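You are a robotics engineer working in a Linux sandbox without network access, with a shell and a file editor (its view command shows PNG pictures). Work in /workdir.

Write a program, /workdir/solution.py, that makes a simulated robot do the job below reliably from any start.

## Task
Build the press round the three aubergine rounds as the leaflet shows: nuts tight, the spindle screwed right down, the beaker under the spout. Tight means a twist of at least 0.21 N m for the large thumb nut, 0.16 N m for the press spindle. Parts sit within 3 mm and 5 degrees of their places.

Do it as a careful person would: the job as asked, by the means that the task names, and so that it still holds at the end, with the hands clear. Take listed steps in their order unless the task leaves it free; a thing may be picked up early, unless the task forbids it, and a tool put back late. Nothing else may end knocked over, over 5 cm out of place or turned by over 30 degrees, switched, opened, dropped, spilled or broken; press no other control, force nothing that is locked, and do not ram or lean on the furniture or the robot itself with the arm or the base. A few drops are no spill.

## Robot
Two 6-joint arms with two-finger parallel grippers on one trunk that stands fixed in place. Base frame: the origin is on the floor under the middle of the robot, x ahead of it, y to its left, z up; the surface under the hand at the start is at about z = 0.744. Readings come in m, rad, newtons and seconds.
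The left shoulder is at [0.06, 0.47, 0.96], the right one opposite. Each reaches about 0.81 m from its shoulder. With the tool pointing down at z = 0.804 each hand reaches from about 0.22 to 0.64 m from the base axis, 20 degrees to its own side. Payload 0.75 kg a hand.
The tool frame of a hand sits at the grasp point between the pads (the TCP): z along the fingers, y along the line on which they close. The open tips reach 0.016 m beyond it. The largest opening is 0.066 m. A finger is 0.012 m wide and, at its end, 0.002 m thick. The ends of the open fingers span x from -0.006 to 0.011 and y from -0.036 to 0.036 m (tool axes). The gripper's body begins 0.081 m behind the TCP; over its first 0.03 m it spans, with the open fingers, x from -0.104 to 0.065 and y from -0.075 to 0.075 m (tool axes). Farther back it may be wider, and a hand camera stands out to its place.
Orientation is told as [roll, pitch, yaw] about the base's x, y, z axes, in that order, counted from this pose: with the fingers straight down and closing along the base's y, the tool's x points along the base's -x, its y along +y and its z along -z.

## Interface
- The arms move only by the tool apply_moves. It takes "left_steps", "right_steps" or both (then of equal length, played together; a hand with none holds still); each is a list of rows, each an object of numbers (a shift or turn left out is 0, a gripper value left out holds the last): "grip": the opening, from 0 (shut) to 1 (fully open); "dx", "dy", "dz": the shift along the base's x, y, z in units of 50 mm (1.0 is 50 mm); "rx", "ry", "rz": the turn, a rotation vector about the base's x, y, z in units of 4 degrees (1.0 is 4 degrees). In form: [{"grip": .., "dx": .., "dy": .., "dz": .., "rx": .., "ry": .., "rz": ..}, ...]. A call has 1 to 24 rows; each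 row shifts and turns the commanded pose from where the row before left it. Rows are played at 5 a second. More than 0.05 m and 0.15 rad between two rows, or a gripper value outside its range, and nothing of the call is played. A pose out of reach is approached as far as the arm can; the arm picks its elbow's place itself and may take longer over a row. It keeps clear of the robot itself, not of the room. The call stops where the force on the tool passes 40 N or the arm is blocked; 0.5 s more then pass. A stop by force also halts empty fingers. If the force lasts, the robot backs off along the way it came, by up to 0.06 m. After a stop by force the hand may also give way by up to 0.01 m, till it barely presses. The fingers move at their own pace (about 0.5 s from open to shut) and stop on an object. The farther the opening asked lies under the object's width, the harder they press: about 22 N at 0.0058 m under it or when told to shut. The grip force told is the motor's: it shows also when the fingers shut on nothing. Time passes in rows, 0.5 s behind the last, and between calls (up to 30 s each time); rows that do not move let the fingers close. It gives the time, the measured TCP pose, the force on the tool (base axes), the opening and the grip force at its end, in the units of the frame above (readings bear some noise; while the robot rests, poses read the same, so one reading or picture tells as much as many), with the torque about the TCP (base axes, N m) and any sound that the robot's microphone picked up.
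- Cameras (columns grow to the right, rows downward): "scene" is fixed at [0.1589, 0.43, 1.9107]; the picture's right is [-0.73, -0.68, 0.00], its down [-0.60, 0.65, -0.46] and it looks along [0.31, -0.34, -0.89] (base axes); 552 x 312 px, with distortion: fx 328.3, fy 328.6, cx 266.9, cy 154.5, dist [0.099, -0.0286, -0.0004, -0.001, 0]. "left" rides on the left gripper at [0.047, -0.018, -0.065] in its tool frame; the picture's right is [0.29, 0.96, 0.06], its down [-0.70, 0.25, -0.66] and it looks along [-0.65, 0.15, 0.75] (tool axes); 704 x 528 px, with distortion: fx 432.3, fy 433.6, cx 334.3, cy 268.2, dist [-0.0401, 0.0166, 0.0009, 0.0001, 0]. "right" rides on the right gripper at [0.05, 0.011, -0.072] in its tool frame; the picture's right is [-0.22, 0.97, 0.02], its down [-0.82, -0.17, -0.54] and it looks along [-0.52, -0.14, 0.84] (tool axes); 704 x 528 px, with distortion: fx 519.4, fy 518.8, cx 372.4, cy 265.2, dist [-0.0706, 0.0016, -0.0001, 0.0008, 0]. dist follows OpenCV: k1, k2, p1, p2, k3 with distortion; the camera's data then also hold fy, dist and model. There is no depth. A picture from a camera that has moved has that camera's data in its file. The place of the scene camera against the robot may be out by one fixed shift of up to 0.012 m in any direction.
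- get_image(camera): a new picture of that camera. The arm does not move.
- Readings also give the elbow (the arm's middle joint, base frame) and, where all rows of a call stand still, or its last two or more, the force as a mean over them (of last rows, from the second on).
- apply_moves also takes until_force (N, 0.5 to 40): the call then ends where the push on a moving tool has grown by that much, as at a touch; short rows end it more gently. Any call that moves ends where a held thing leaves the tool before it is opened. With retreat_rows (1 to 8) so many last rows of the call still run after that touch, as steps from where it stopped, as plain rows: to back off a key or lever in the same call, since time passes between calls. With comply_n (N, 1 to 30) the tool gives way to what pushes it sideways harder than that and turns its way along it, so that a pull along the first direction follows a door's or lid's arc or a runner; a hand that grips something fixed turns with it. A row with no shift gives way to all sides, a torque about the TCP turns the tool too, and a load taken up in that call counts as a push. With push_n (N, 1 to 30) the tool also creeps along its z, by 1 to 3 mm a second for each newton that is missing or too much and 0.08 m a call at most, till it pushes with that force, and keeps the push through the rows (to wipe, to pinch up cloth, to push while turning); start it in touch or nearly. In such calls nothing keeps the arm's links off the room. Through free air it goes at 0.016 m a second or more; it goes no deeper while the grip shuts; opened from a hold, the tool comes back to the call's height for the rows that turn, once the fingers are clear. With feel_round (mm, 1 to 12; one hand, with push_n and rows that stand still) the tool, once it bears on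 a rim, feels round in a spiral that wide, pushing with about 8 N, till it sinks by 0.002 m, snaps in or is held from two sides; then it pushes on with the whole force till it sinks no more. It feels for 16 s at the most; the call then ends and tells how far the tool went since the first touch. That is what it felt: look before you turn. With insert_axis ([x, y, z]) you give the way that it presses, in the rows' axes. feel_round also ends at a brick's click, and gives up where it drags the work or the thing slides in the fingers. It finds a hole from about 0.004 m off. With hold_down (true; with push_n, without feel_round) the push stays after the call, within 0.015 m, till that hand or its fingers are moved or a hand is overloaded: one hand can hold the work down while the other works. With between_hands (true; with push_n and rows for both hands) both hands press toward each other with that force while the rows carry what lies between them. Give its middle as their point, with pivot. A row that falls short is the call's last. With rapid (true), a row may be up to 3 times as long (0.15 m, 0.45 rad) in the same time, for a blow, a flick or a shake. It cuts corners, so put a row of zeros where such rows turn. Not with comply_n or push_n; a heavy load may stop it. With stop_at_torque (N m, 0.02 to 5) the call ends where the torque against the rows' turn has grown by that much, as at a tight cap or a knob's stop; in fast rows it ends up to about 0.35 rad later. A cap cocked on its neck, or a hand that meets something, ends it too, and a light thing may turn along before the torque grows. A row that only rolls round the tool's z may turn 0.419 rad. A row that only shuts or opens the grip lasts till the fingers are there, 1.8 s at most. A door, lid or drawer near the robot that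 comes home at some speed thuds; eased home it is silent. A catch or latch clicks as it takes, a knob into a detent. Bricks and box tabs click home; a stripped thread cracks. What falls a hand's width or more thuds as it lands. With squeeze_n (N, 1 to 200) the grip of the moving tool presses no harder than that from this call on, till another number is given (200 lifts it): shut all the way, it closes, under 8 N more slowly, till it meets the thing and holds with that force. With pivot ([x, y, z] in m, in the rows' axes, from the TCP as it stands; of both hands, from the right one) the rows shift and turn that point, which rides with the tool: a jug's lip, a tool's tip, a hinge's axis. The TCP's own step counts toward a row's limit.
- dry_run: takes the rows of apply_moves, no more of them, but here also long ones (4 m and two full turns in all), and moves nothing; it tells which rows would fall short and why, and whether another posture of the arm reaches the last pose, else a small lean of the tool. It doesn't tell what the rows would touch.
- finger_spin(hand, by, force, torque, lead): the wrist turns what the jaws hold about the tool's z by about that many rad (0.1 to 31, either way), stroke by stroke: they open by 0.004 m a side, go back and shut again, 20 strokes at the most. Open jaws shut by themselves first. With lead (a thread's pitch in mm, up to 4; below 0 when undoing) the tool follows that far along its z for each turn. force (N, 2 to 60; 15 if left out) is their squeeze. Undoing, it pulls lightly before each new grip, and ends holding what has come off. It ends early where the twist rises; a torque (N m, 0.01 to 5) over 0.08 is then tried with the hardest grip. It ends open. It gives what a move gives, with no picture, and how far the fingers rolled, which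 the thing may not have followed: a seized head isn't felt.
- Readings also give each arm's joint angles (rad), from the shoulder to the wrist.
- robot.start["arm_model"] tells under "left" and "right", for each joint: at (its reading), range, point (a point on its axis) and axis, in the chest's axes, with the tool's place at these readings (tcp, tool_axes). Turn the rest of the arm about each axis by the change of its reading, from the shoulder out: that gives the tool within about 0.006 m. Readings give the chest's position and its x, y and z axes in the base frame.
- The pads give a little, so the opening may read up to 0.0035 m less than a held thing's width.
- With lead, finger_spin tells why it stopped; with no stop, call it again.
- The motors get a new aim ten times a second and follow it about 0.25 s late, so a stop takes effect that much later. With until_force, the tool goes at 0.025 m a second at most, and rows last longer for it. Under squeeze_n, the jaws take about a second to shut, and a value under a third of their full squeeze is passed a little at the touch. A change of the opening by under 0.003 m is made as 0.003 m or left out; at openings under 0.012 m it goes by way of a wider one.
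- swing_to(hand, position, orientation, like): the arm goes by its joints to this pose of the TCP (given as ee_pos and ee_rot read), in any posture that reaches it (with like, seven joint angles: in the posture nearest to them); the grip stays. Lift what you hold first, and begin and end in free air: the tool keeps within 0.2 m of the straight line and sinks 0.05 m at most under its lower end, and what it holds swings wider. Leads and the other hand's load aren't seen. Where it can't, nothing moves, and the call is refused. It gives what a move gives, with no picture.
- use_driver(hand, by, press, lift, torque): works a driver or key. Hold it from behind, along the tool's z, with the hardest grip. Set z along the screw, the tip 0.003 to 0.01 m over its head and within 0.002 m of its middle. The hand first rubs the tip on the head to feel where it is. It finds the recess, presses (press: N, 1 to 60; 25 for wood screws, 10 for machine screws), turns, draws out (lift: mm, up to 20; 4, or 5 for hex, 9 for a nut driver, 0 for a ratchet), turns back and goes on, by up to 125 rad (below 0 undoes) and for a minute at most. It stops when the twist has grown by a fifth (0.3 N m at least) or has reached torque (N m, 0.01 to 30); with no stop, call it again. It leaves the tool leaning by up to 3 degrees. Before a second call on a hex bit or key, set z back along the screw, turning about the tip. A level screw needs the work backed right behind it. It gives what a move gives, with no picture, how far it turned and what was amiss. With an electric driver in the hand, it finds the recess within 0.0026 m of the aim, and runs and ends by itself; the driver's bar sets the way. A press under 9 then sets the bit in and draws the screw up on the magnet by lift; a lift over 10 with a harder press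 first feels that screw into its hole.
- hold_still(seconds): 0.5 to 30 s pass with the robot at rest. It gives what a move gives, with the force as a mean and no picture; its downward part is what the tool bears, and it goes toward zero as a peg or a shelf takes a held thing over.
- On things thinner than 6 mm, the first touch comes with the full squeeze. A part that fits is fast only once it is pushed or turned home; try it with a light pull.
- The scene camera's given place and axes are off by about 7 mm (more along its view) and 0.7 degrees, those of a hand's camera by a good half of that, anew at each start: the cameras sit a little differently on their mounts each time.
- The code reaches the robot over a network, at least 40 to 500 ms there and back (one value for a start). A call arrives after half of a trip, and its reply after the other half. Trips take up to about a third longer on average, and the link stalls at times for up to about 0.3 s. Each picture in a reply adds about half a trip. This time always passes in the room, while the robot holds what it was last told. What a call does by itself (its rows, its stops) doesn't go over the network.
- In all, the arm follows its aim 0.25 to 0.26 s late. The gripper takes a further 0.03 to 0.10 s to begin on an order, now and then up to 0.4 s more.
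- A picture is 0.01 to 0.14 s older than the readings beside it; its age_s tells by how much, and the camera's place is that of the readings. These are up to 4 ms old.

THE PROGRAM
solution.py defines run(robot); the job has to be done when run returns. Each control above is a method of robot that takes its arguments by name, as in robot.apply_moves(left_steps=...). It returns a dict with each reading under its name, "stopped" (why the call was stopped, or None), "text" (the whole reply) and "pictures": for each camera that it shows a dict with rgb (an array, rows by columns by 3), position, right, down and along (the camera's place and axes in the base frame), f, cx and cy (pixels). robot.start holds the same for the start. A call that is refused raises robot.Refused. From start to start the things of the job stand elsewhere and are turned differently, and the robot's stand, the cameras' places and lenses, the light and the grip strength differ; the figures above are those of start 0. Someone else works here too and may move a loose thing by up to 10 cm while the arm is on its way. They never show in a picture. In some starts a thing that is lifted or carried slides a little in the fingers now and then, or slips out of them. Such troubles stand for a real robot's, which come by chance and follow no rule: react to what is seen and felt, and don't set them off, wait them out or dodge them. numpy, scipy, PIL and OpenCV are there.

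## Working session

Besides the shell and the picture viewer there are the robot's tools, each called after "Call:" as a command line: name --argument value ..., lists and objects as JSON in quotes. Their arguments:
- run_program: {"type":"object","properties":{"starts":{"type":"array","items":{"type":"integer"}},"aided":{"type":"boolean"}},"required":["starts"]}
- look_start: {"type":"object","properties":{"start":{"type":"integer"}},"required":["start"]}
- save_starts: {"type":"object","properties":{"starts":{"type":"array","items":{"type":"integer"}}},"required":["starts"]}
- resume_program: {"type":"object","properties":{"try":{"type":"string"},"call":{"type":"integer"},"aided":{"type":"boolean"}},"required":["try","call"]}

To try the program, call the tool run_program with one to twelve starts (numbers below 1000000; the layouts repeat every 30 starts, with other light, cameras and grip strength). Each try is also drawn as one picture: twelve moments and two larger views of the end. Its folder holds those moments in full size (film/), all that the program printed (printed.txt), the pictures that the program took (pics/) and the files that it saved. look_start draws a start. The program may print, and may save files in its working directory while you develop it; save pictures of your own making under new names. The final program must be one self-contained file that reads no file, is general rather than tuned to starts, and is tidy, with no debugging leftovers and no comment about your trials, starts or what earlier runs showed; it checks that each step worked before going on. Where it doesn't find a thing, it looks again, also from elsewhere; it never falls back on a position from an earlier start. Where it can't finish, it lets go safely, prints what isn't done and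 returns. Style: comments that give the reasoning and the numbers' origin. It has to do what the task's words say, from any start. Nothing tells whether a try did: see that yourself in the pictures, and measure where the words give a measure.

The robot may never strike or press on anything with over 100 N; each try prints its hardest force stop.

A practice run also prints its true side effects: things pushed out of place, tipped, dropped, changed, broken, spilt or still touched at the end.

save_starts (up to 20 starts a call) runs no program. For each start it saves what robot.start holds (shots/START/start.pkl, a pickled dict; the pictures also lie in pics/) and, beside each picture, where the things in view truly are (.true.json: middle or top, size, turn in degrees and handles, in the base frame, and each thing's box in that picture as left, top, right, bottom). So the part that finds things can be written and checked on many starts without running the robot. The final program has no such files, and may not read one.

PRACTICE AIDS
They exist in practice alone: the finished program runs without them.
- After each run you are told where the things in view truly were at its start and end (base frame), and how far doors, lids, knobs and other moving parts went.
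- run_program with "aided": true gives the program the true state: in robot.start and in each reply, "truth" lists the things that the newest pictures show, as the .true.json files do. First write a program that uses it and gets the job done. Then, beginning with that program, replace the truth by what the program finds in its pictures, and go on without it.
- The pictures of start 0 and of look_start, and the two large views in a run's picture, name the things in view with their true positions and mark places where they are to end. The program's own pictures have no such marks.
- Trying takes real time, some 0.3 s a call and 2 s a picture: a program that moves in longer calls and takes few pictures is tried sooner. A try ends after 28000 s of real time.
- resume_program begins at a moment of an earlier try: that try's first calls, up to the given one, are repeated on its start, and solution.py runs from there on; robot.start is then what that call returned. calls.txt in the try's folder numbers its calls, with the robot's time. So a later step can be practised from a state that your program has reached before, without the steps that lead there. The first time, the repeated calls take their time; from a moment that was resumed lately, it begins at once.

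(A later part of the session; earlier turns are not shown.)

```bash
cd /workdir; cat src/70_bench.py src/65_planning.py
```

```text
# ---------------------------------------------------------------- knowing what is where

BOARD_HEIGHT = 0.755        # a first guess; the pictures give the true one
PARKED = np.array([0.27, 0.55, 1.08])


def lattice(x, y, z):
    """Points all over a level rectangle."""
    return np.array([(a, b, z) for a in np.linspace(*x, 10) for b in np.linspace(*y, 10)])


class Bench:
    """The robot's picture of the table, and the looking that keeps it true."""

    def __init__(self, rig):
        self.rig = rig
        self.parts = []
        self.press = Body(base_shape(0.96), shift(0.55, 0, BOARD_HEIGHT))
        self.board = Body(Shape(), self.press.T)
        self.beam = Body(Shape().block((0, 170), (-800, 800), (0, 840)), np.eye(4))
        self.unknown = [Body(Shape().block((350, 950), (-700, 800), (0, 1000)), np.eye(4))]

    @property
    def table(self):
        return self.board.T[2, 3] - BOARD * self.board.shape.mm

    @property
    def bodies(self):
        return [self.board, self.press, *self.parts]

    @property
    def built(self):
        return [self.press, *[part for part in self.parts if part.place is not None]]

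    def around(self, point, reach=0.2):
        return [self.board, self.press, *[part for part in self.parts if norm(part.middle - point) < reach]]

    def heights(self, *without):
        return Heights([body for body in (*self.bodies, self.beam, *self.unknown) if body not in without], self.table)

    def room_for(self, arm):
        return Room(arm, self.heights(arm.held))

    def move(self, arm, T, room=None):
        goal = arm.joints(T)
        path = leeway(goal) > -0.05 and (room or self.room_for(arm)).route(goal)
        if not path:
            raise Mishap(f"the {arm.side} arm has no way to get there")
        if not arm.follow(path):
            raise Mishap(f"the {arm.side} arm was stopped on its way")

    def park(self, arm):
        home = frame(DOWN, PARKED * [1, arm.sign, 1])
        if norm(gap(home, arm.T)[:3]) > 0.03:
            self.move(arm, home)

    def ready_to_look(self, arm):
        """Open the fingers, which would fill the picture. Returns the arm's room."""
        if arm.opening < WIDEST - 2 * MM:
            if self.heights().clearance(arm.T[None], np.concatenate(hand_points(66)))[0] < 6:
                self.park(arm)
            arm.grip(WIDEST)
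        return self.room_for(arm)

    def inspect(self, arm, points, distances, slope, without=None, then=None):
        """Pictures that show the points from about these distances, and from different sides.

        slope is how steeply they should look down; the last one is taken near the tool pose `then`.
        """
        target, room = points.mean(0), self.ready_to_look(arm)
        poses, eyes = room.viewpoints([target], min(distances))
        unseen = ~arm.view.shows((points - poses[:, None, :3, 3]) @ poses[:, :3, :3])
        for body in (*self.around(target), arm.other.body()):
            if body is not without:
                there = inv(body.T)
                unseen |= np.array([body.shape.hides(put(there, eyes), point, -MM) for point in put(there, points)]).T
        q, ways = arm.joints(poses), unit(target - eyes)
        cost = 4 * unseen.mean(1) + 2 * (np.arcsin(-ways[:, 2]) - slope) ** 2 + 0.1 * q[:, 3] ** 2
        pictures = []
        for distance in distances:
            travel = abs(q - arm.q).max(1)
            if then is not None:
                travel = travel * (len(pictures) == 0) + 2 * abs(q - arm.joints(then)).max(1)
            best = (cost + 8 * abs(norm(target - eyes) - distance) + 0.35 * travel + 0.2 * (travel > 0.01)).argmin()
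            if abs(q[best] - arm.q).max() > 0.01:
                self.move(arm, poses[best], room)
            pictures.append(arm.look())
            cost += 2.5 * np.exp(-(angle_between(ways, ways[best]) / 0.7) ** 2)
        return pictures

    def scan(self, arm, points, count):
        """So many pictures that between them show each point often, from steeply above and close by."""
        room = self.ready_to_look(arm)
        poses, eyes = room.viewpoints(points, 0.26)
        sights = eyes[:, None] - points
        worth = arm.view.shows((points - poses[:, None, :3, 3]) @ poses[:, :3, :3]) * unit(sights)[..., 2] ** 3
        worth *= np.minimum(0.3 / norm(sights), 1)
        wanted, chosen, pictures = np.ones(len(points)), [], []
        for _ in range(count):
            chosen.append((worth @ wanted).argmax())
            wanted *= 1 - 0.65 * worth[chosen[-1]]
            worth[norm(eyes - eyes[chosen[-1]]) < 0.07] *= 0.2
        while chosen:
            chosen.sort(key=lambda k: -abs(arm.joints(poses[k]) - arm.q).max())
            self.move(arm, poses[chosen.pop()], room)
            pictures.append(arm.look())
        return pictures

    def set_press(self, T):
        for part in self.built[1:]:
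            part.T = T @ inv(self.press.T) @ part.T
        self.press.T = T

    def register(self, pictures, slides=(1, 4)):
        """Fit the pictures to the press, which may have slid by so many mm on its board. Tells whether it shows."""
        others = self.around(self.press.T[:3, 3] + 0.1 * UP, 0.3)[2:]
        for slide in slides:
            seen, spread = Body(self.press.shape, self.press.T), doubt((slide, slide, 0.05), (0.01, 0.01, 0.4 * slide))
            search(pictures, seen, spread + doubt(0.7, 0.05), others, 1500 + 400 * slide)
            priors = {seen: (self.press.T, spread), **{picture: (picture.T, doubt(0.7, 0.15)) for picture in pictures}}
            refine(pictures, [seen], priors, others)
            note("press", gap(seen.T, self.press.T) * 1000, [agreement([p], seen, others)[0] for p in pictures], *[gap(p.T, priors[p][0]) * 1000 for p in pictures])
            if agreement(pictures, seen, others)[0] > 0.3:
                self.set_press(seen.T)
                return True
            for picture in pictures:
                picture.T = priors[picture][0]
        return False

    def find_press(self, arm, slides):
        points = put(self.press.T, np.array([(*p, z) for p in ngon(6, 68) for z in (12, 74)]) * self.press.shape.mm)
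        pictures = self.inspect(arm, points, [0.25, 0.25], 55 * DEG)
        if not self.register(pictures, slides):
            raise Mishap("the press is not to be seen")
        return pictures

    def view_press(self, arm):
        """Pictures of the press in postures that differ enough to tell the arm's faults apart."""
        ahead, pictures = heading(self.press.T[:3, 3] - arm.shoulder), []
        room = self.room_for(arm)
        for toward, back, height, lean, roll in (
                (ahead, 0.22, 1.08, 0, 0), (ahead, 0.17, 0.97, 15, 0), (0, 0.17, 0.97, 15, 0),
                (ahead / 2, 0.2, 0.93, 30, 0), (-1.2 * arm.sign, 0.2, 1.0, 20, 0),
                (ahead, 0.13, 1.08, 25, 70), (ahead, 0.16, 1.08, 25, -50)):
            T = frame(leaned(toward, lean * DEG, roll * arm.sign * DEG), self.press.T[:3, 3] * [1, 1, 0] + height * UP)
            T = shift(*-back * about(2, toward)[:, 0]) @ T
            while arm.joints(T)[2] < LOWEST[2] + 0.17:
                T = shift(*-5 * MM * about(2, ahead)[:, 0]) @ T
            self.move(arm, arm.true_pose(np.clip(arm.joints(T), LOWEST, HIGHEST)), room)
            pictures.append(arm.look())
        self.park(arm)
        arm.find_mount(pictures)
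        return pictures

    def calibrate(self, tray):
        """Learn the arms' faults and the kit's scale from the press, whose tray should be at that point."""
        self.press.T = self.board.T = shift(*tray[:2], BOARD_HEIGHT)
        # Till they are found, the parts, the press and the leaflet get a wide berth.
        berth = Shape().block((-190, 300), (-600, 600), (0, 118)).block((-40, 40), (-125, 125), (0, 245))
        self.unknown = [Body(berth.block((190, 400), (-280, 280), (0, 330)), self.press.T)]
        pictures = [picture for arm in self.rig.arms for picture in self.view_press(arm)]
        scale = 0.96
        for spread in (doubt(17, (2, 2, 4)), doubt(4, 1), doubt(2, 0.7)):
            sightings, scores = [], []
            for picture in pictures:
                picture.arm.place_camera(picture)
                seen = Body(self.press.shape, self.press.T)
                search([picture], seen, spread, tries=10000)
                search([picture], seen, 0.3 * spread)
                information = refine([picture], [seen], {seen: (self.press.T, doubt(30, 5))})
                sightings.append((picture, inv(picture.T) @ seen.T, information))
                scores.append(agreement([picture], seen)[0])
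            scale *= fit_faults(self.rig.arms, self.press, sightings)
            self.press.shape = base_shape(scale)
            note("calibrated", scale, np.array(scores), self.press.T[:3, 3])
        self.board, self.kinds = Body(board_shape(scale), self.press.T), leaflet(scale)
        return np.median(scores) > 0.4

    def overview(self, arm):
        """A picture of the table's middle from a safe height."""
        arm.faults = np.zeros(18)
        self.move(arm, frame(leaned(-0.6 * arm.sign, 0), (0.33, 0.2 * arm.sign, 1.1)))
        picture = arm.look()
        self.park(arm)
        return picture

    def survey(self):
        arms = self.rig.arms
        self.rig.play({arm: arm.line(frame(DOWN, [*arm.T[:2, 3], PARKED[2]]), 0.03) for arm in arms}, touching=True)
        for arm in sorted(arms, key=lambda arm: -arm.sign * arm.T[1, 3]):
            self.park(arm)
        # An arm may hide the press from the scene camera; then the hands look for it.
        for pictures in ([self.rig.scene()], map(self.overview, arms)):
            trays = [tray for picture in pictures for tray in red_ring(picture, BOARD_HEIGHT + 0.065)]
            if trays and self.calibrate(np.mean(trays, 0)):
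                break
        else:
            raise Mishap("the press's base is not to be seen")

    def take_stock(self):
        """Find all loose parts."""
        self.parts = self.built[1:]
        self.unknown = [Body(Shape().block((-190, 230), (-600, 600), (0, 108)), self.board.T)]
        for arm in self.rig.arms:
            # Each arm takes its half of the board and the table round it; the tall parts stand in front.
            points = np.r_[lattice((-160, 270), (90, 540), 5), lattice((-140, 20), (140, 410), 100)]
            points = put(self.board.T, points * [1, arm.sign, 1] * self.board.shape.mm)
            pictures = self.scan(arm, points, 12)
            self.park(arm)
            match(pictures[::2], self.board, doubt((2, 2, 0.05), (0.01, 0.01, 0.4)), [self.press])
            plan = Plan(pictures, points, [self.board, self.press])
            note("board", gap(self.board.T, self.press.T) * 1000)
            for kind in sorted(self.kinds, key=lambda kind: -kind.radius):
                if kind.side == arm.side:
                    self.discover(plan, kind)
        for kind in self.kinds:
            if self.missing(kind):
                self.hunt(kind)
        self.unknown = []

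    def nearer_arm(self, point):
        return min(self.rig.arms, key=lambda arm: norm(point - arm.shoulder))

    def hunt(self, kind, near=None):
        """Look for a missing part, patch by patch, beginning where it was last known to be."""
        if near is None:
            near = put(self.board.T, [0.1, 0.3 if kind.side == "left" else -0.3, 0])
        across = [(x, y) for x in (0.3, 0.5, 0.7) for y in self.board.T[1, 3] + np.arange(-0.5, 0.51, 0.2)]
        for x, y in [near[:2], *sorted(np.array(across), key=lambda centre: norm(centre - near[:2]))]:
            points = lattice((x - 0.12, x + 0.12), (y - 0.12, y + 0.12), self.board.T[2, 3])
            points[::2] += 2 * kind.middle
            arm = self.nearer_arm(points.mean(0))
            self.park(arm.other)
            plan = Plan(self.scan(arm, points, 5), points, [self.board, self.press])
            self.discover(plan, kind)
            self.discover(plan, kind, self.press.T[2, 3] + np.multiply((10.4, 16, FLOOR), self.press.shape.mm))
            note("hunted", x, y, self.missing(kind), show=(plan.pictures, [p for p in self.parts if p.kind is kind], []))
            if not self.missing(kind):
                return
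        raise Mishap(f"a {kind.name} is not to be found")

    def missing(self, kind):
        return len(kind.places) - sum(part.kind is kind for part in self.parts)

    def settle(self, part):
        """Stand the part on what is just under it: pictures from above tell its height least well."""
        heights = self.heights(part)
        points = put(part.T, np.concatenate(part.shape.corners))
        gaps = points[:, 2] - heights.map[heights.cells(points)]
        gaps = gaps[abs(gaps) < 5 * MM]
        if len(gaps):
            part.T = shift(z=-gaps.min() - 0.5 * MM) @ part.T

    def drafts(self, plan, kind, rests, count, ledges=()):
        """The likeliest parts of a kind in the plan, on the ledges or else on the table or the board, best first."""
        grounds = ledges if len(ledges) else np.linspace(self.table, self.board.T[2, 3], 3)
        drawn = ((score, Part(kind, T)) for score, T in plan.guesses(kind, rests, grounds))
        found = []
        for score, part in itertools.islice((pair for pair in drawn if not self.overlaps(pair[1], 10 * MM)), count):
            pictures = [picture for picture in plan.pictures if picture.shows(put(part.T, kind.points)).mean() > 0.3]
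            pictures = sorted(pictures, key=lambda picture: norm(picture.eye - part.middle))[:6]
            spread = doubt((2, 2, 3), (kind.rocks, kind.rocks, 8), lever=part.T[:3, 3] - part.middle)
            found.append((score + part.match(pictures, spread, self.around(part.middle), 800), part))
        note(kind.name, np.sort([score for score, _ in found])[::-1])
        return sorted(found, key=lambda pair: -pair[0])

    def discover(self, plan, kind, ledges=()):
        """Add the missing parts of a kind that the plan shows, lying in a usual way or else in any."""
        for rests in (kind.rests[:kind.usual], kind.rests[kind.usual:]):
            if rests and self.missing(kind):
                for score, part in self.drafts(plan, kind, rests, (len(rests) + 1) * (self.missing(kind) + 2), ledges):
                    # True parts score 0.6 to 1.5, chance likenesses mostly under 0.5.
                    if score > 0.58 and self.missing(kind) and not self.overlaps(part, 4 * MM):
                        self.parts.append(part)
                        self.settle(part)

    def overlaps(self, part, lift):
        """Whether the part, even if it were so much higher, would lie within other things."""
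        core = part.middle + 0.9 * (put(part.T, part.kind.points) - part.middle)
        inside = [body.shape.holds(put(inv(body.T), core + lift * UP)) for body in self.around(part.middle)]
        return np.any(inside, 0).mean() > 0.12
# ---------------------------------------------------------------- choosing grips

# What it costs when the fingertips, the rest of the hand or the forearm keep only so many mm from other things.
CRAMP = ((-1, 0, 1.5, 3, 6, 12), (99, 3, 0.8, 0.3, 0, 0), (99, 12, 6, 2.5, 0.8, 0), (99, 30, 20, 10, 4, 0))
HOPELESS = 60
REGRIP = 5
# A part at the edge of reach can be taken at a slant, and then tips into the closing grip; or the fingers can
# come down wide open, astride of something. Each makeshift: its price, degrees of tilt and turn, mm more opening.
MAKESHIFTS = sorted((abs(tilt) / 4 + (tilt / 8) ** 2 + abs(yaw) / 2.5 + wider / 8, tilt, yaw, wider)
                    for tilt in (-24, -16, -8, -4, 0, 4, 8, 16, 24)
                    for yaw in (-36, -24, -12, -8, -4, 0, 4, 8, 12, 24, 36) for wider in (0, 16))


def strain(arm, poses, opening, heights, rise, limit=HOPELESS):
    """What speaks against each tool pose, if the hand also has to reach so much higher; exact up to the limit."""
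    q = arm.joints(poses)
    room = np.minimum(leeway(q), leeway(arm.joints(shift(z=rise) @ poses)))
    lean = np.arccos(np.clip(-poses[..., 2, 2], -1, 1))
    cost = 3 * np.clip(1 - room / 0.25, 0, 1) ** 2 + 0.7 * lean ** 2 + 0.2 * q[..., 3] ** 2 + 0.03 * q[..., 5] ** 2
    # Closing askew, one finger comes first and shoves the part.
    cost += 4 * abs(poses[..., 2, 1]) + 99 * (room < 0) + 99 * (lean > 92 * DEG)
    points = hand_points(opening)
    members = (poses, points[0]), (poses, *points[1:]), (arm.forearm(q), forearm_points())
    for (T, *clouds), prices in zip(members, CRAMP[1:]):
        worth = cost < limit
        cost[worth] += np.interp(heights.clearance(T[worth], *clouds), CRAMP[0], prices)
    return cost


def grip_costs(arm, kind, T, heights, spare, rise, makeshift=MAKESHIFTS[0], limits=HOPELESS):
    """For each of the kind's grasps on a part at T: the least cost, exact up to its limit, and that tool pose."""
    price, tilt, yaw, wider = makeshift
    square = T @ kind.likes @ np.array([grasp.tool for grasp in kind.grasps])[:, None]
    pads, hinges = square[..., :3, :] @ np.r_[PAD, 1], unit(np.cross(square[..., :3, 1], UP))
    R = Rotation.from_rotvec(hinges.reshape(-1, 3) * tilt * DEG).as_matrix().reshape(*hinges.shape, 3)
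    R = about(2, yaw * DEG) @ R @ square[..., :3, :3]
    poses = frames(R, pads - R @ PAD)
    openings = np.array([grasp.opening(spare) for grasp in kind.grasps])
    # A wide pinch that is far askew bears on two corners, and flips the part out.
    askew = np.array([grasp.width for grasp in kind.grasps]) * np.sin(max(abs(tilt), abs(yaw)) * DEG)
    prices = price + 2 * np.maximum(askew / MM - 7.5, 0)
    costs, limits = np.empty(poses.shape[:2]), (limits - prices)[:, None]
    for opening in set(openings):
        these = openings == opening
        costs[these] = strain(arm, poses[these], min(opening + wider, 66), heights, rise, limits[these])
        for k in map(tuple, np.argwhere(these[:, None] & (costs < limits)) if price else ()):
            # The open fingertips have to miss the part, and the nearly shut fingers whatever they are astride of.
            if (kind.shape.holds(put(inv(T) @ poses[k], hand_points(opening)[0])).any()
                    or wider and heights.margin(put(poses[k], hand_points(opening - 5)[2])) < 0):
                costs[k] = 99
    return costs.min(1) + prices, poses[np.arange(len(poses)), costs.argmin(1)]


class Leg(NamedTuple):
    """One carry: the arm takes the part by a grasp at a tool pose, and brings it to a spot, or else to its goal."""
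    cost: float
    arm: Arm
    grasp: Grasp
    pose: np.ndarray
    opening: float
    spot: np.ndarray


def first_leg(arms, part, goal, rise, heights, spots):
    """The beginning of the cheapest way to the goal, setting the part down on up to two of the spots."""
    kind = part.kind
    own = np.array([grasp.cost for grasp in kind.grasps])

    def take(makeshifts):
        legs, least = [], HOPELESS + 1
        for makeshift, (k, arm) in itertools.product(makeshifts, enumerate(arms)):
            rest = own + onward[k]
            if len(legs) < 2 or (makeshift[0] + rest.min() + 1 < least and norm(part.middle - arm.shoulder) < 0.8 + kind.radius):
                costs, poses = grip_costs(arm, kind, part.T, heights, 5, 0.025, makeshift, least - rest)
                costs += 5 * np.maximum(shoulder_load(arm.joints(poses), kind.weight) - LIFTABLE, 0)
                for T in part.missed:
                    costs += REGRIP * (norm((poses - T)[:, :3, :3]).max(1) < 0.3)
                best = (costs + rest).argmin()
                legs.append(Leg((costs + rest)[best], arm, kind.grasps[best], poses[best],
                                (kind.grasps[best].opening(5) + makeshift[3]) * MM, [*spots, None][via[k, best]]))
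                least = min(least, legs[-1].cost)
        return min(legs, key=lambda leg: leg.cost)

    # An unsteady grasp counts again where the part has to be fitted.
    onward = np.array([own if goal is None else own + grip_costs(arm, kind, goal, heights, 2.5, rise)[0] for arm in arms])
    via = np.full(onward.shape, -1)
    direct = take(MAKESHIFTS[:1])
    if direct.cost < (own + onward).min() + REGRIP:
        return direct
    there = np.array([[grip_costs(arm, kind, T, heights, 5, 0.025)[0] for arm in arms] for T in spots])
    for _ in range(2 if len(spots) else 0):
        through = there + (there + own + onward).min((1, 2), keepdims=True) + REGRIP
        via = np.where(through.min(0) < onward, through.argmin(0), via)
        onward = np.minimum(onward, through.min(0))
    return take(MAKESHIFTS)


def easiest_order(arms, kind, press, bodies):
    """The order in which to fill a kind's places, and what each then costs.

    Staves get in each other's way: the one that is easiest with all others there comes last, and so on.
    """
    own = np.array([grasp.cost for grasp in kind.grasps])
    left, order, costs = [Body(kind.shape, press @ place) for place in kind.places], [], []

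    def cost(part):
        heights = Heights([body for body in (*bodies, *left) if body is not part], press[2, 3] - 0.01)
        goal = shift(z=kind.drop) @ part.T
        rise = press[2, 3] + kind.clear - goal[2, 3]
        return min((grip_costs(arm, kind, goal, heights, 2.5, rise)[0] + 2 * own + 99 * kind.too_low).min()
                   + REGRIP * (arm.side != kind.side) for arm in arms)

    while left:
        least, last = min((cost(left[k]), k) for k in (range(len(left)) if len(kind.places) > 3 else [-1]))
        order.insert(0, inv(press) @ left.pop(last).T)
        costs.insert(0, least)
    return order, costs


def best_stroke(arms, kind, seat, heights):
    """The arm and the tool poses of the best clockwise stroke for turning a part that is down in its seat.

    The press is too far off for an upright hand, so the hand leans, and swings round the thread's axis.
    Strokes are multiples of 45 degrees, so that the fingers meet the flats alike each time.
    """
    point, _, width, _ = kind.pinches[0]
    options = []
    for arm, lean, roll in itertools.product(arms, np.arange(0, 61, 7.5) * DEG, (0, np.pi)):
        R = leaned(np.arange(180, -180, -7.5) * DEG, lean, roll)
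        poses = frames(R, put(seat, np.multiply(point, kind.shape.mm)) - R @ PAD)
        cost = strain(arm, poses, round(width) + 10, heights, kind.drop)
        for count in (6, 12, 18, 24):
            worst = np.lib.stride_tricks.sliding_window_view(cost, count + 1).max(1)
            options.append((worst.min() + 20 / count, arm, poses[worst.argmin():][:count + 1]))
    return min(options, key=lambda option: option[0])
```

```bash
cd /workdir; cat src/50_arms.py src/40_kinematics.py src/62_kinds.py
```

```text
# ---------------------------------------------------------------- driving the arms

# Friction leaves each joint so far (rad) behind its aim, whichever way it last went; measured in small steps.
SLACK = np.array([2, 17, 7.5, 3, 4.5, 2.7]) / 1000
# Each joint also sags by so much (rad) per m of the hand's lever, and the shoulder's slack grows with that lever.
SAG = np.array([0, 46, 16, 28, 25, 0]) / 1000
# How far an arm may be from its drawing: joint zeros, the shoulder's seat, the camera's seat (m, rad).
FAULT_SIZES = np.r_[20, 8, 6, 40, 40, 50, [1.5] * 3, [8] * 3, [0.6] * 3, [4] * 3] / 1000
FULL_SQUEEZE = 200
NEARLY_STRAIGHT = 0.95      # of the elbow


class Mishap(Exception):
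    """A step went wrong in a way that another attempt may mend."""


class Lost(Mishap):
    def __init__(self, part):
        super().__init__(f"the {part.kind.name} is not where it was")
        self.part = part


class Arm:
    def __init__(self, rig, side):
        start = rig.robot.start
        self.rig, self.side = rig, side
        self.sign = 1 if side == "left" else -1
        self.shoulder = np.add(start["chest position"], start["arm_model"][side]["point"][1])
        self.faults = np.zeros(18)
        self.held = self.hold = None        # the part in the fingers, and its pose in the tool frame
        self.read(start)
        self.way, self.bias, self.slack = np.zeros(6), np.zeros(6), SLACK.copy()
        self.aim = self.q + self.lag(self.q)
        self.lag_doubt = np.diag(np.r_[[0.002] * 3, [0.005] * 3, 0.2 * SLACK, 0.15 * SLACK] ** 2)
        self.told_mount = inv(self.told) @ Picture(start["pictures"][side]).T
        self.mount = self.told_mount

    def read(self, reply):
        turned = Rotation.from_euler("xyz", reply[self.side + "_ee_rot"]).as_matrix()
        self.told = frame(turned @ DOWN, reply[self.side + "_ee_pos"])
        self.q = backward(self.shoulder, self.told)
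        self.opening = reply[self.side + "_opening"]
        if self.held:
            self.held.T = self.T @ self.hold

    @property
    def other(self):
        return self.rig.arms[self.sign > 0]

    def forearm(self, q):
        elbow, wrist, _ = links(self.shoulder, q + self.faults[:6])
        along = unit(wrist - elbow)
        across = unit(np.cross(UP, along))
        return frames(np.stack([along, across, np.cross(along, across)], -1), elbow)

    def body(self):
        shape = Shape().join(hand_shape(round(self.opening / MM)), self.T, 0)
        return Body(shape.join(forearm_shape(), self.forearm(self.q)), np.eye(4))

    def clouds(self, q):
        """For each posture, points all over the hand, its load and the forearm."""
        load = [put(self.hold, self.held.kind.points)] if self.held else []
        hand = np.concatenate([*hand_points(round(self.opening / MM))[:2], *load])
        return np.concatenate([put(self.true_pose(q), hand), put(self.forearm(q), forearm_points())], 1)

    def true_pose(self, q, faults=None):
        faults = self.faults if faults is None else faults
        return nudged(shift(*self.shoulder), faults[6:12]) @ forward(0, q + faults[:6])

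    def joints(self, T):
        return backward(0, inv(nudged(shift(*self.shoulder), self.faults[6:12])) @ T) - self.faults[:6]

    def camera(self, faults=None):
        """The camera in the tool frame."""
        return nudged(np.eye(4), (self.faults if faults is None else faults)[12:]) @ self.mount

    @property
    def T(self):
        return self.true_pose(self.q)

    def look(self):
        picture = Picture(self.rig.robot.get_image(camera=self.side)["pictures"][self.side])
        self.q = backward(self.shoulder, picture.T @ inv(self.told_mount))
        picture.arm, picture.q, picture.opening = self, self.q, self.opening
        picture.screens = [self.other.body()]
        return self.place_camera(picture)

    def place_camera(self, picture):
        tool = self.true_pose(picture.q)
        picture.T = tool @ self.camera()
        picture.cover(fingers_shape(picture.opening), tool)
        return picture

    def find_mount(self, pictures):
        """The open fingers, dark in every picture, show where the camera truly sits."""
        light = np.percentile([picture.rgb.max(2) for picture in pictures], 75, axis=0)
        shadow = np.minimum(light, np.percentile(light, 22) + 60)
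        data = self.rig.robot.start["pictures"][self.side]
        picture = Picture({**data, "rgb": np.dstack([shadow] * 3), "dist": np.zeros(5)})
        picture.T, picture.grain = self.told_mount, 1.5
        fingers, spread = Body(fingers_shape(WIDEST), np.eye(4)), doubt(4.5, 0.25)
        search([picture], fingers, spread, tries=12000)
        refine([picture], [fingers], {fingers: (np.eye(4), spread)}, reaches=(10, 6, 4, 3, 2))
        picture.T = self.mount = inv(fingers.T) @ self.told_mount
        picture.cover(fingers.shape, np.eye(4))
        self.view = picture         # tells which points of the tool frame the camera sees

    def lag(self, q):
        lever = joint_rates(q)[2]
        return self.bias + SAG * lever + self.way * self.slack * [1, 0.1 - 1.9 * lever[1], 1, 1, 1, 1]

    def aims(self, path):
        """What to ask of the joints so that they follow the path in spite of their friction."""
        # A joint with next to nothing to do is left in the middle of its slack, where nothing stirs it.
        busy = abs(np.array(path) - self.q).max(0) > np.array([0.5, 0.6, 1, 2, 1.5, 2]) / 1000
        out, last, self.way = [], self.q, np.zeros(6)
        for q in path:
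            moves = busy & (abs(q - last) > 0.0004)
            self.way = np.where(moves, np.sign(q - last), self.way)
            last = np.where(moves, q, last)
            out.append(np.clip(q + self.lag(q), *STOPS))
        return out

    def learn_lag(self, travel):
        """A Kalman filter for the commanded pose, the sag and the slack, after a move through free air.

        Each call lands some 0.5 mm off at random, and leaves the commanded pose 0.3 mm further astray.
        """
        to_joints = np.linalg.pinv(joint_rates(self.q))
        travel = min(travel, 1)
        self.lag_doubt += np.diag(np.r_[[0.0003] * 3, [0.0005] * 3, 0.4 * travel * SLACK, 0.15 * travel * SLACK] ** 2)
        seen = np.c_[-to_joints, np.eye(6), np.diag(self.way)]
        scatter = to_joints @ doubt(0.45, 0.14)
        noise = scatter @ scatter.T + np.diag((0.0005 + self.slack * (self.way == 0)) ** 2)
        gain = self.lag_doubt @ seen.T @ np.linalg.inv(seen @ self.lag_doubt @ seen.T + noise)
        change = gain @ (self.aim - self.q - self.lag(self.q))
        self.lag_doubt -= gain @ seen @ self.lag_doubt
        self.aim = self.aim + to_joints @ change[:6]
        self.bias += change[6:12]
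        self.slack = np.clip(self.slack + change[12:], 0.4 * SLACK, 1.8 * SLACK)

    def rows(self, aims):
        rows = []
        for aim in aims:
            for count in itertools.count(int(abs(aim - self.aim).max() / 0.25) + 1):
                q = np.linspace(self.aim, aim, count + 1)
                steps = tool_steps(q[:-1], q[1:])
                if row_shares(steps).max() < 0.99:
                    break
            rows += [dict(zip(("dx", "dy", "dz", "rx", "ry", "rz"), step))
                     for step in (steps / np.repeat([0.05, 4 * DEG], 3)).tolist()]
            self.aim = aim
        return rows

    def reset_aim(self):
        """A row that fell short leaves the commanded pose out of reach; swing_to sets it outright."""
        self.aim = np.clip(self.q, LOWEST, HIGHEST)
        T = forward(self.shoulder, self.aim)
        self.rig.call("swing_to", hand=self.side, position=T[:3, 3].tolist(),
                      orientation=Rotation.from_matrix(T[:3, :3] @ DOWN).as_euler("xyz").tolist(),
                      like=np.insert(self.aim, 2, 0).tolist())

    def line(self, T, step, start=None):
        """Joints along the straight way to T, so far apart."""
        start = self.T if start is None else start
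        whole = gap(T, start)
        count = int(max(norm(whole[:3]), 0.2 * norm(whole[3:])) / step) + 1
        return [self.joints(nudged(start, whole * k / count)) for k in range(1, count + 1)]

    def lifted(self, q, heights):
        """Joints that hold the tool so much higher than q does.

        If the shoulder of a nearly straight arm rises while its elbow bends, their friction reads as 35 N, and a
        load takes that past the 40 N that stop the arm. So the elbow yields nothing, and the tool drifts outward.
        """
        T, shifts = self.true_pose(q), np.outer(heights, UP)
        if self.held and q[2] < NEARLY_STRAIGHT:
            wrist = links(0, q)[1]
            shifts = unit(wrist + shifts) * np.maximum(norm(wrist + shifts), norm(wrist) + MM)[:, None] - wrist
        return self.joints(frames(T[:3, :3], T[:3, 3] + shifts))

    def follow(self, path, **how):
        return self.rig.play({self: path}, **how)

    def go(self, T, step=0.012, **how):
        path = self.line(T, step)
        return self.follow(path + path[-1:], **how)

    def grip(self, width, squeeze=FULL_SQUEEZE):
        self.rig.call("apply_moves", **{self.side + "_steps": [{"grip": min(width / WIDEST, 1)}]}, squeeze_n=squeeze)


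class Rig:
    def __init__(self, robot):
        self.robot = robot
        self.arms = self.left, self.right = Arm(self, "left"), Arm(self, "right")

    def call(self, control, **arguments):
        try:
            reply = self.reply = getattr(self.robot, control)(**arguments)
        except self.robot.Refused as refusal:
            raise Mishap(f"{control} was refused: {refusal}") from refusal
        for arm in self.arms:
            arm.read(reply)
        return reply

    def play(self, paths, touching=False, **options):
        """Lead arms along joint paths together. Tells whether they got through without a stop."""
        before = {arm: arm.q for arm in paths}
        through = self.send({arm: arm.rows(arm.aims(path)) for arm, path in paths.items()}, **options)
        for arm in paths:
            trace(arm, paths[arm], touching, through)
            if through and not touching:
                arm.learn_lag(abs(arm.q - before[arm]).max())
        return through

    def send(self, rows, **options):
        length = max(map(len, rows.values()))
        for first in range(0, length, 24):
            reply = self.call("apply_moves", **options, **{
                arm.side + "_steps": (steps + [{"dx": 0.0}] * (length - len(steps)))[first:first + 24]
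                for arm, steps in rows.items()})
            cut_short = reply["stopped"] or "out of reach" in reply["text"]
            for arm in rows if cut_short else ():
                arm.aim = arm.q.copy()
                arm.lag_doubt[:6, :6] += doubt(4, 0.6) ** 2
                if not reply["stopped"]:
                    note("SHORT", [k + str(v) for k, v in reply.items() if "out of reach" in k])
                    arm.reset_aim()
            for arm in rows:
                if arm.held and (arm.opening < 0.6 * MM or "left the tool" in (reply["stopped"] or "")):
                    part, arm.held = arm.held, None
                    raise Lost(part)
            if cut_short:
                return False
        return True

    def scene(self):
        return Picture(self.robot.get_image(camera="scene")["pictures"]["scene"])


def fit_faults(arms, press, sightings):
    """Set both arms' faults and the press's pose so that all pictures agree. Returns the press's size factor.

    Each sighting is a picture, the press's pose in its camera's frame, and the information on that pose.
    """
    weights = []
    for picture, _, information in sightings:
        # Beside the picture's own noise, an arm's pose is good to 0.4 mm and 0.1 degrees at the camera.
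        noise = doubt(0.4, 0.1, lever=press.T[:3, 3] - picture.eye)
        weights.append(np.linalg.inv(np.linalg.cholesky(noise @ noise.T + 6 * np.linalg.inv(information + np.eye(6)))))
    # The press stands level, and that fixes the frame.
    sizes = np.r_[0.03, 0.03, 0.03, 0.0001, 0.0001, 0.2, 0.05, FAULT_SIZES, FAULT_SIZES]

    def misfits(x):
        x, out = x * sizes, []
        for (picture, seen, _), weight in zip(sightings, weights):
            faults = x[7:].reshape(2, -1)[arms.index(picture.arm)]
            camera = picture.arm.true_pose(picture.q, faults) @ picture.arm.camera(faults)
            out.append(weight @ gap(camera @ frame(seen[:3, :3], seen[:3, 3] * (1 + x[6])), nudged(press.T, x[:6])))
        return np.array(out)

    x = np.zeros(len(sizes))
    for tolerance in (100, 20, 6, 6, 6):
        now = misfits(x)
        trust = 1 / (1 + (norm(now)[:, None] / tolerance) ** 2)
        J = np.array([((misfits(x + 1e-4 * d) - now) * trust).ravel() for d in np.eye(len(x))]).T / 1e-4
        x -= np.linalg.solve(J.T @ J + np.eye(len(x)), J.T @ (now * trust).ravel() + x)
    x *= sizes
    press.T = nudged(press.T, x[:6])
    for arm, faults in zip(arms, x[7:].reshape(2, -1)):
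        arm.faults = faults
    return 1 + x[6]
# ---------------------------------------------------------------- the arms' build (from arm_model)

UPPER_ARM, FOREARM, HAND, KINK = 0.30586, 0.3, 0.19975, 0.19597
# The joints are kept off their stops, off a straight elbow and off a straight wrist.
LOWEST = np.array([-1.45, -0.7, 0.48, -1.7, 0.25, -2.95])
HIGHEST = np.array([1.45, 1.2, 2.3, 1.7, 2.1, 2.95])
STOPS = np.array([[-3, -1.8, 0.25, -3, -1.8, -3.04], [3, 1.215, 3.1, 3, 2.19, 3.04]])
DOWN = np.diag([-1.0, 1, -1])
WIDEST = 0.066
LIFTABLE = 10.15        # N m; the shoulder stalls at about 10.45


def about(axis, angles):
    R = np.zeros((*np.shape(angles), 3, 3))
    i, j = (axis + 1) % 3, (axis + 2) % 3
    R[..., axis, axis] = 1
    R[..., i, i] = R[..., j, j] = np.cos(angles)
    R[..., j, i] = np.sin(angles)
    R[..., i, j] = -R[..., j, i]
    return R


def frames(R, p):
    T = np.zeros((*np.broadcast_shapes(R.shape[:-2], np.shape(p)[:-1]), 4, 4))
    T[..., :3, :3], T[..., :3, 3], T[..., 3, 3] = R, p, 1
    return T


def leaned(toward, lean, roll=0.0):
    """Tool axes with the fingers leaning from straight down toward a heading."""
    return about(2, toward) @ about(1, -lean) @ DOWN @ about(2, roll)


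def links(shoulder, q):
    """Elbow, wrist and tool axes for the joints (waist, shoulder, elbow, roll, pitch, roll)."""
    waist = about(2, q[..., 0])
    elbow = shoulder + UPPER_ARM * (waist @ about(1, q[..., 1] + KINK - np.pi / 2))[..., 0]
    forearm = waist @ about(1, q[..., 1] + q[..., 2] - np.pi / 2)
    axes = forearm @ about(0, q[..., 3]) @ about(1, q[..., 4]) @ about(0, q[..., 5]) @ about(1, np.pi / 2)
    return elbow, elbow + FOREARM * forearm[..., 0], axes


def forward(shoulder, q):
    _, wrist, axes = links(shoulder, q)
    return frames(axes, wrist + HAND * axes[..., 2])


def tool_steps(a, b):
    """How the tool shifts and turns from each of the joints a to those of b."""
    A, B = forward(0, a), forward(0, b)
    turns = Rotation.from_matrix(B[..., :3, :3] @ A[..., :3, :3].swapaxes(-1, -2)).as_rotvec()
    return np.c_[(B - A)[:, :3, 3], turns]


def joint_rates(q):
    """How the tool shifts and turns with each joint: 6 x 6."""
    return tool_steps(q, q + 1e-6 * np.eye(6)).T / 1e-6


def row_shares(steps):
    """How much each step takes of what a row may do, 0.05 m and 0.15 rad."""
    return np.maximum(norm(steps[:, :3]) / 0.05, norm(steps[:, 3:]) / 0.15)


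def backward(shoulder, T):
    """The joints for tool poses, elbow up and wrist bent down. Out of reach, the arm comes out straight."""
    x, y, z = np.moveaxis(T[..., :3, 3] - HAND * T[..., :3, 2] - shoulder, -1, 0)
    cosine = (x * x + y * y + z * z - UPPER_ARM ** 2 - FOREARM ** 2) / (2 * UPPER_ARM * FOREARM)
    bend = np.arccos(np.clip(cosine, -1, 1))
    rise = np.arctan2(z, np.hypot(x, y)) + np.arctan2(FOREARM * np.sin(bend), UPPER_ARM + FOREARM * np.cos(bend))
    waist = np.arctan2(y, x)
    W = about(1, rise - bend) @ about(2, -waist) @ T[..., :3, :3] @ about(1, -np.pi / 2)
    return np.stack([waist, np.pi / 2 - KINK - rise, bend + KINK, np.arctan2(W[..., 1, 0], -W[..., 2, 0]),
                     np.arccos(np.clip(W[..., 0, 0], -1, 1)), np.arctan2(W[..., 0, 1], W[..., 0, 2])], -1)


def leeway(q):
    """How far (rad) the joints are from their limits; below 0 the pose can't be held."""
    return np.minimum(q - LOWEST, HIGHEST - q).min(-1)


def shoulder_load(q, weight):
    """The torque (N m) on the shoulder from the arm's own weight, lumped at three points, and from a load."""
    elbow, wrist, axes = links(0, q)
    return norm((8 * elbow + 7.9 * wrist + (3.65 + weight) * (wrist + HAND * axes[..., 2]))[..., :2])
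# ---------------------------------------------------------------- the parts and the leaflet's steps

PAD = np.array([3.7, 0, 11.8]) * MM     # where the fingers bear, in the tool frame: 4 mm behind their ends
ROUND = 24                              # a round part is tried at so many turns


class Grasp:
    def __init__(self, tool, width, cost):
        self.tool, self.width, self.cost = tool, width, cost

    def opening(self, spare):
        """An opening in whole mm that leaves so many mm on each side."""
        return min(round(self.width / MM + 2 * spare), 66)


class Kind:
    """A kind of part. Its origin is the middle of its underside as it sits in the press.

    spins, flips: it looks the same after one so-manyth of a turn about z, and upside down.
    tilts: degrees about x and y by which it may also lie on the table.
    pinches: for each a point, the line of closing, the width there, and how much it is to be shunned.
    places: x, y, z and turn in the press. It comes in at the height `clear`, goes down `aside` off its place,
    meets a close fit at the height `entry`, and may be let go `drop` above its place.
    squeeze, weight: in N. pitch: of its thread. black: the height of a black knob on it.
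    usual: so many of its ways to lie are looked for first; it rocks by so many degrees in them, and can be set
    down in those that are steady.
    """

    def __init__(self, name, shape, side, spins, flips, tilts, pinches, places, clear,
                 entry=None, aside=0, drop=0, squeeze=FULL_SQUEEZE, weight=0,
                 pitch=0, black=None, usual=1, rocks=0.5, steady=(0,)):
        self.name, self.shape, self.side, self.spins, self.pinches = name, shape, side, spins, pinches
        self.squeeze, self.pitch, self.usual, self.rocks = squeeze, pitch * shape.mm, usual, rocks
        self.weight = weight * (shape.mm / MM) ** 3
        self.points = skin(shape.corners, 7 * MM)
        corners = np.concatenate(shape.corners)
        self.middle = UP * corners[:, 2].max() / 2
        self.radius = norm(corners - self.middle).max()
        ways_up = [np.eye(4), shift(*2 * self.middle) @ turn(EX, np.pi)][:1 + flips]
        self.likes = np.array([turn(UP, 2 * np.pi * k / spins) @ up for up in ways_up for k in range(spins)])
        self.rests = [self.lying(rot(np.multiply((*tilt, 0), DEG))) for tilt in [(0, 0), *tilts]]
        self.steady = [self.rests[k] for k in steady]
        self.places = [shift(*np.multiply(place[:3], shape.mm)) @ turn(UP, place[3] * DEG) for place in places]
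        self.clear, self.aside, self.drop = clear * shape.mm, aside * shape.mm, drop * shape.mm
        self.entry = entry and entry * shape.mm
        self.black = black and UP * black * shape.mm

    def lying(self, R):
        """Its pose on the ground when turned that way, with its middle over the origin."""
        T = frame(R) @ shift(*-self.middle)
        return shift(z=-put(T, np.concatenate(self.shape.corners))[:, 2].min()) @ T

    def period(self, rest):
        """After what turn about the vertical it looks the same, lying that way."""
        if abs(rest[2, 2]) > 0.99:
            return 2 * np.pi / self.spins if self.spins < 8 else 0
        return np.pi if len(self.likes) > self.spins else 2 * np.pi

    @cached_property
    def grasps(self):
        """Each pinch from every angle, with the camera to either side, that keeps the hand off the part."""
        grasps, widest = [], 105 if len(self.likes) > self.spins else 172.5
        for point, axis, width, cost in self.pinches:
            ahead = -UP if axis[2] == 0 else EX
            for angle, side in itertools.product(np.arange(-widest, widest + 1, 7.5) * DEG, (1, -1)):
                y, z = side * axis, rot(axis * angle) @ ahead
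                R = np.c_[np.cross(y, z), y, z]
                grasp = Grasp(frame(R, np.multiply(point, self.shape.mm) - R @ PAD), width * self.shape.mm, cost)
                if not self.shape.holds(put(grasp.tool, np.concatenate(hand_points(grasp.opening(3))[:2]))).any():
                    grasps.append(grasp)
        return grasps

    @cached_property
    def too_low(self):
        """Which grasps would put the hand into the table, whichever steady way the part lies on it."""
        lying = np.concatenate([rest @ self.likes for rest in self.steady])
        return np.array([put(lying @ grasp.tool, hand_points(grasp.opening(5))[1])[..., 2].min(1).max() < 5 * MM
                         for grasp in self.grasps])

    def misfit(self, T, goal):
        """By how many m and rad the part at T misses the goal."""
        turns = inv(goal) @ T @ self.likes
        cosine = turns[:, 2, 2] if self.spins >= 8 else (np.trace(turns, axis1=1, axis2=2) - 2) / 2
        return norm(put(T, self.middle) - put(goal, self.middle)), np.arccos(min(cosine.max(), 1))


def leaflet(scale):
    """The kinds of part in the leaflet's order."""
    def posts(z):
        return [(0, POST_Y, z, 0), (0, -POST_Y, z, 0)]

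    def outward(degrees):
        return rot(UP * degrees * DEG)[:, 0]

    sleeve_top, stack_top, stave_top, bar_top = BLOCK_TOP + 50, FLOOR + 3 * 18, SLOT_BOTTOM + 100, POST_TOP + 16
    on_side = [(90, 0)]
    return [
        # Aubergine dents from 7 N on. It is held high up, or the fingertips would drag the round below.
        Kind("aubergine round", Shape(scale).cylinder(28.7, 0, 18, bevel=1.5, top=0.3).circle(27.5, 18),
             "right", ROUND, True, on_side, [((0, 0, 12), EY, 58, 0), ((0, 0, 9), UP, 18, 3)],
             [(0, 0, FLOOR + 18 * k, 0) for k in range(3)], clear=stack_top, squeeze=4),
        Kind("sleeve", Shape(scale, 1.5).cylinder(12.7, 0, 50).circle(8.8, 50).circle(8.8, 0, face=-1),
             "right", ROUND, True, on_side, [((0, 0, 37), EY, 26, 0), ((0, 0, 25), EY, 26, 1), ((0, 0, 25), UP, 50, 2)],
             posts(BLOCK_TOP), clear=STUD_TOP + 10, entry=POST_TOP, drop=4, weight=1, usual=2),
        Kind("hoop", hoop_shape(scale), "right", 2, True, [(0, 10), (0, -10), (6, 0), (-6, 0)],
             [(56.7 * outward(a) + z * UP, outward(a), 4, z / 4 - 1) for a in range(-60, 61, 15) for z in (6, 8.5)]
             + [((0, 72, 8), EX, 30, 4)],
             [(0, 0, sleeve_top, 0)], clear=STUD_TOP + 18, entry=POST_TOP, drop=4, weight=1.6, rocks=4),
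        Kind("stave", Shape(scale, 2).box((-5.9, 5.9), (-12.8, 12.8), (0, 100), bevel=0.7),
             "left", 2, True, [(90, 0), (0, 90)],
             [((0, 0, 88), EX, 12, 0), ((0, 0, 90), EY, 26, 0.3), ((0, 0, 62), EX, 12, 2), ((0, 0, 62), EY, 26, 2)],
             [(*46 * outward(a)[:2], SLOT_BOTTOM, a) for a in (45, 0, 90, 135, -45, 180, -90, -135)],
             clear=stave_top + 13, entry=FLOOR, aside=-3, drop=6, steady=(0, 2)),
        Kind("pressing plate", plate_shape(scale),
             "right", ROUND, False, [(130, 0), (180, 0)], [((0, 0, 31), EY, 23, 0), ((-27, 0, 6), UP, 11, 2)],
             [(0, 0, stack_top, 0)], clear=stave_top + 13, entry=stave_top),
        Kind("crossbar", crossbar_shape(scale), "left", 2, True, [(0, 28), (0, -28), (0, 90)],
             [((0, y, 8.5), EX, 32, y / 9) for y in (0, 12, 25, 45)] + [((0, 0, 8), UP, 16, 2)],
             [(0, 0, POST_TOP, 0)], clear=STUD_TOP + 18, entry=STUD_TOP, drop=2, weight=2.7, usual=3, rocks=5),
        Kind("thumb nut", nut_shape(scale), "left", ROUND, False, [(90, 0), (180, 0), (22, 0), (45, 0), (67, 0)],
             [((0, 0, 10), EY, 30.5, 0), ((0, 0, 7.4), UP, 14.8, 2), ((3, 0, 12.5), EY, 30.5, 2),
              ((4.5, 0, 14.5), EY, 30.5, 5)],
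             posts(bar_top), clear=STUD_TOP + 10, entry=STUD_TOP, drop=10, pitch=1.25, squeeze=22, usual=6, rocks=7, steady=(0, 1, 2)),
        Kind("spindle", spindle_shape(scale), "left", 8, False, [(91, 0), (76, 0), (62, 0), (106, 0), (180, 0)],
             [((0, 0, 65), EY, 40.4, 0), ((0, 0, 49), EY, 12, 2), ((0, 0, 24), EY, 11, 4), ((-14, 0, 66), UP, 14, 3)]
             + [(3 * outward(a) + z * UP, outward(a + 90), 11, 7.5 - z / 10) for a in (-15, 0, 15) for z in (13, 25)],
             [(0, 0, bar_top - 35.7, 0)], clear=STUD_TOP + 5, entry=bar_top, drop=20, pitch=1.75, squeeze=14, black=66, usual=5, rocks=7, steady=(2,)),
        Kind("beaker", beaker_shape(scale),
             "right", ROUND, False, [(90, 0), (180, 0)], [((0, 0, 25), EY, 44, 0)],
             [(-90.5, 0, 5.4, 0)], clear=25, aside=-18, squeeze=10),
    ]


class Part(Body):
    def __init__(self, kind, T):
        super().__init__(kind.shape, T)
        self.kind = kind
        self.place = None       # in the press, once it is fitted
        self.missed = []        # tool poses from which taking it has failed

    @property
    def middle(self):
        return put(self.T, self.kind.middle)

    def match(self, pictures, spread, others, tries):
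        """Find the pose within the doubt. The flats of a screwed part may be turned any way."""
        before, fits = self.T, []
        if self.kind.pitch:
            spread = either(spread, doubt(0, (0, 0, 9), before))
        for roll in (0, 15, -15) if self.kind.spins == 8 else (0,):
            self.T = before @ turn(UP, roll * DEG)
            fits.append((match(pictures, self, spread, others, tries), self.T))
        score, self.T = max(fits, key=lambda fit: fit[0])
        return score

    def sample(self):
        """A dozen points spread over the part."""
        return put(self.T, np.random.default_rng(0).permutation(self.kind.points)[:12])
```

```bash
cd /workdir; cat dev/lg.sh dev/tr.sh; dev/lg.sh 040 66 150 250 | cut -c1-220; echo; dev/lg.sh 040 69 440 474 | cut -c1-220 | head -30
```

```text
#!/bin/bash
# lg.sh run start [from to] [exclude-regex]
awk -v a=${3:-0} -v b=${4:-99999} '$1+0>=a && $1+0<=b' /workdir/runs/$1_start$2/log.txt | sed -E 's/ +/ /g; s/\[ /[/g; s/ \]/]/g; s/^([0-9]+) [0-9]+s/\1/; s/ v[0-9]+.jpg//' | grep -vE "${5:- press \[|CHECKP|glance|at grasp}" | cut -c1-${W:-130}
#!/bin/bash
awk -v a=$3 -v b=$4 '$1+0>=a && $1+0<=b' /workdir/runs/$1_start$2/trace.txt | sed -E 's/ +/ /g; s/\[ /[/g; s/ \]/]/g'
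162 board [82.01 -15.52 0.06 0.03 0.03 -295.58] 
162 hoop [1.07 0.41 0.34 0.31 0.3 0.29] 
162 pressing plate [0.81 0.58 0.53 0.48 0.43 0.32] 
162 aubergine round [1.06 1.04 1.04 0.68 0.43 0.38 0.35 0.31 0.31 0.25] 
162 beaker [1.12 0.58 0.43 0.4 0.36 0.35] 
162 sleeve [0.83 0.75 0.59 0.48 0.44 0.43 0.42 0.4 0.39 0.38 0.36 0.34] 
162 NEXT fit aubergine round 
166 followed aubergine round [0.38 0.36 0.33] [-1.69 5.77 2.39 0.28 -1.98 1.54]
168 plan aubergine round right 1.223 53.858 [0.61 0. -0.79] [0.31 -0.53 -0.79] False 
171 gripped 0.000 53.858 [-0.3 1.76 -2.18 3.62 0.88 0.31] 
172 MISHAP the aubergine round is not where it was ['persist', 'fit', 'fetch', 'pick', 'follow', 'play', 'send'] 
186 aubergine round [1.21 0.46 0.41 0.29 0.28 0.28] 
186 hunted 0.423 -0.157 0
191 followed aubergine round [0.21 0.34 0.29] [-8.55 1.1 2.41 -0.53 -0.03 -0.15]
193 plan aubergine round right 1.522 53.858 [0.61 0. -0.79] [0.3 -0.53 -0.79] False 
198 gripped 49.000 53.858 [1.34 0.26 1.96 -1.95 -13.48 -0.87] 
199 MISHAP the aubergine round does not lie right in the fingers ['persist', 'fit', 'fetch', 'pick'] 
206 followed aubergine round [0.01 -0.01 -0.04] [-0.27 0.18 -0.04 -0.01 0.03 -0.03]
206 MISHAP the aubergine round is not where it was ['persist', 'fit', 'fetch', 'locate'] 
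218 aubergine round [1. 0.2 0.18 0.18 0.18 0.16] 
218 aubergine round [0.57 0.46 0.44 0.44 0.42 0.4] 
218 aubergine round [0.97 0.82 0.78 0.42 0.41 0.32] 
218 hunted 0.299 -0.270 0
222 followed aubergine round [0.2 0.4 0.38] [3.4 0. -7.43 2.4 3.18 -1.73]
222 MISHAP the aubergine round is not where it was ['persist', 'fit', 'fetch', 'locate'] 
234 aubergine round [1.05 0.65 0.41 0.37 0.34 0.33] 
234 hunted 0.448 -0.299 0
238 followed aubergine round [0.24 0.32 0.3] [-3.07 -6.63 -0.08 10.28 2.84 -7.31]
241 plan aubergine round right 1.519 53.858 [-0.61 0. -0.79] [0.3 -0.52 -0.8] False 
245 gripped 50.100 53.858 [1.57 0.53 1.71 1.36 -10.59 4.67] 
246 MISHAP the aubergine round does not lie right in the fingers ['persist', 'fit', 'fetch', 'pick'] 

446 followed stave [0.52 0.5 0.44] [0.63 0.12 0.48 -0.02 -1.11 9.99]
448 plan stave left 3.173 11.163 [0. -0.92 -0.38] [0.03 -0.92 -0.38] False 
451 gripped 10.000 11.163 [0.92 0.6 1.27 0.88 -3.44 3.85] 
452 turn 1.896 
461 followed stave [0.47 0.43 0.4] [6.04 2.28 0.02 26.1 -60.18 7.44]
470 followed stave [0.52 0.48 0.46] [0. -1.32 -0.76 -8.04 0.54 -1.39]
471 peck [0. 0.] [-0.5 0.37 -6.24] [2.2 -6.3 2.9] 
472 placed [0.01 -0.15 2.68 2.16 4.88 2.81] 
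474 MISHAP the left arm has no way to get there ['persist', 'fit', 'examine', 'park', 'move'] 
474 MISHAP the left arm has no way to get there ['persist', 'recover', 'park', 'move'] 
474 MISHAP the left arm has no way to get there ['persist', 'recover', 'park', 'move'] 
474 MISHAP the left arm has no way to get there ['persist', 'recover', 'park', 'move'] 
474 MISHAP the left arm has no way to get there ['persist', 'recover', 'park', 'move'] 
474 MISHAP the left arm has no way to get there ['persist', 'recover', 'park', 'move'] 
474 MISHAP the left arm has no way to get there ['persist', 'recover', 'park', 'move'] 
474 MISHAP the left arm has no way to get there ['persist', 'recover', 'park', 'move'] 
474 MISHAP the left arm has no way to get there ['persist', 'recover', 'park', 'move'] 
474 MISHAP the left arm has no way to get there ['persist', 'recover', 'park', 'move'] 
```

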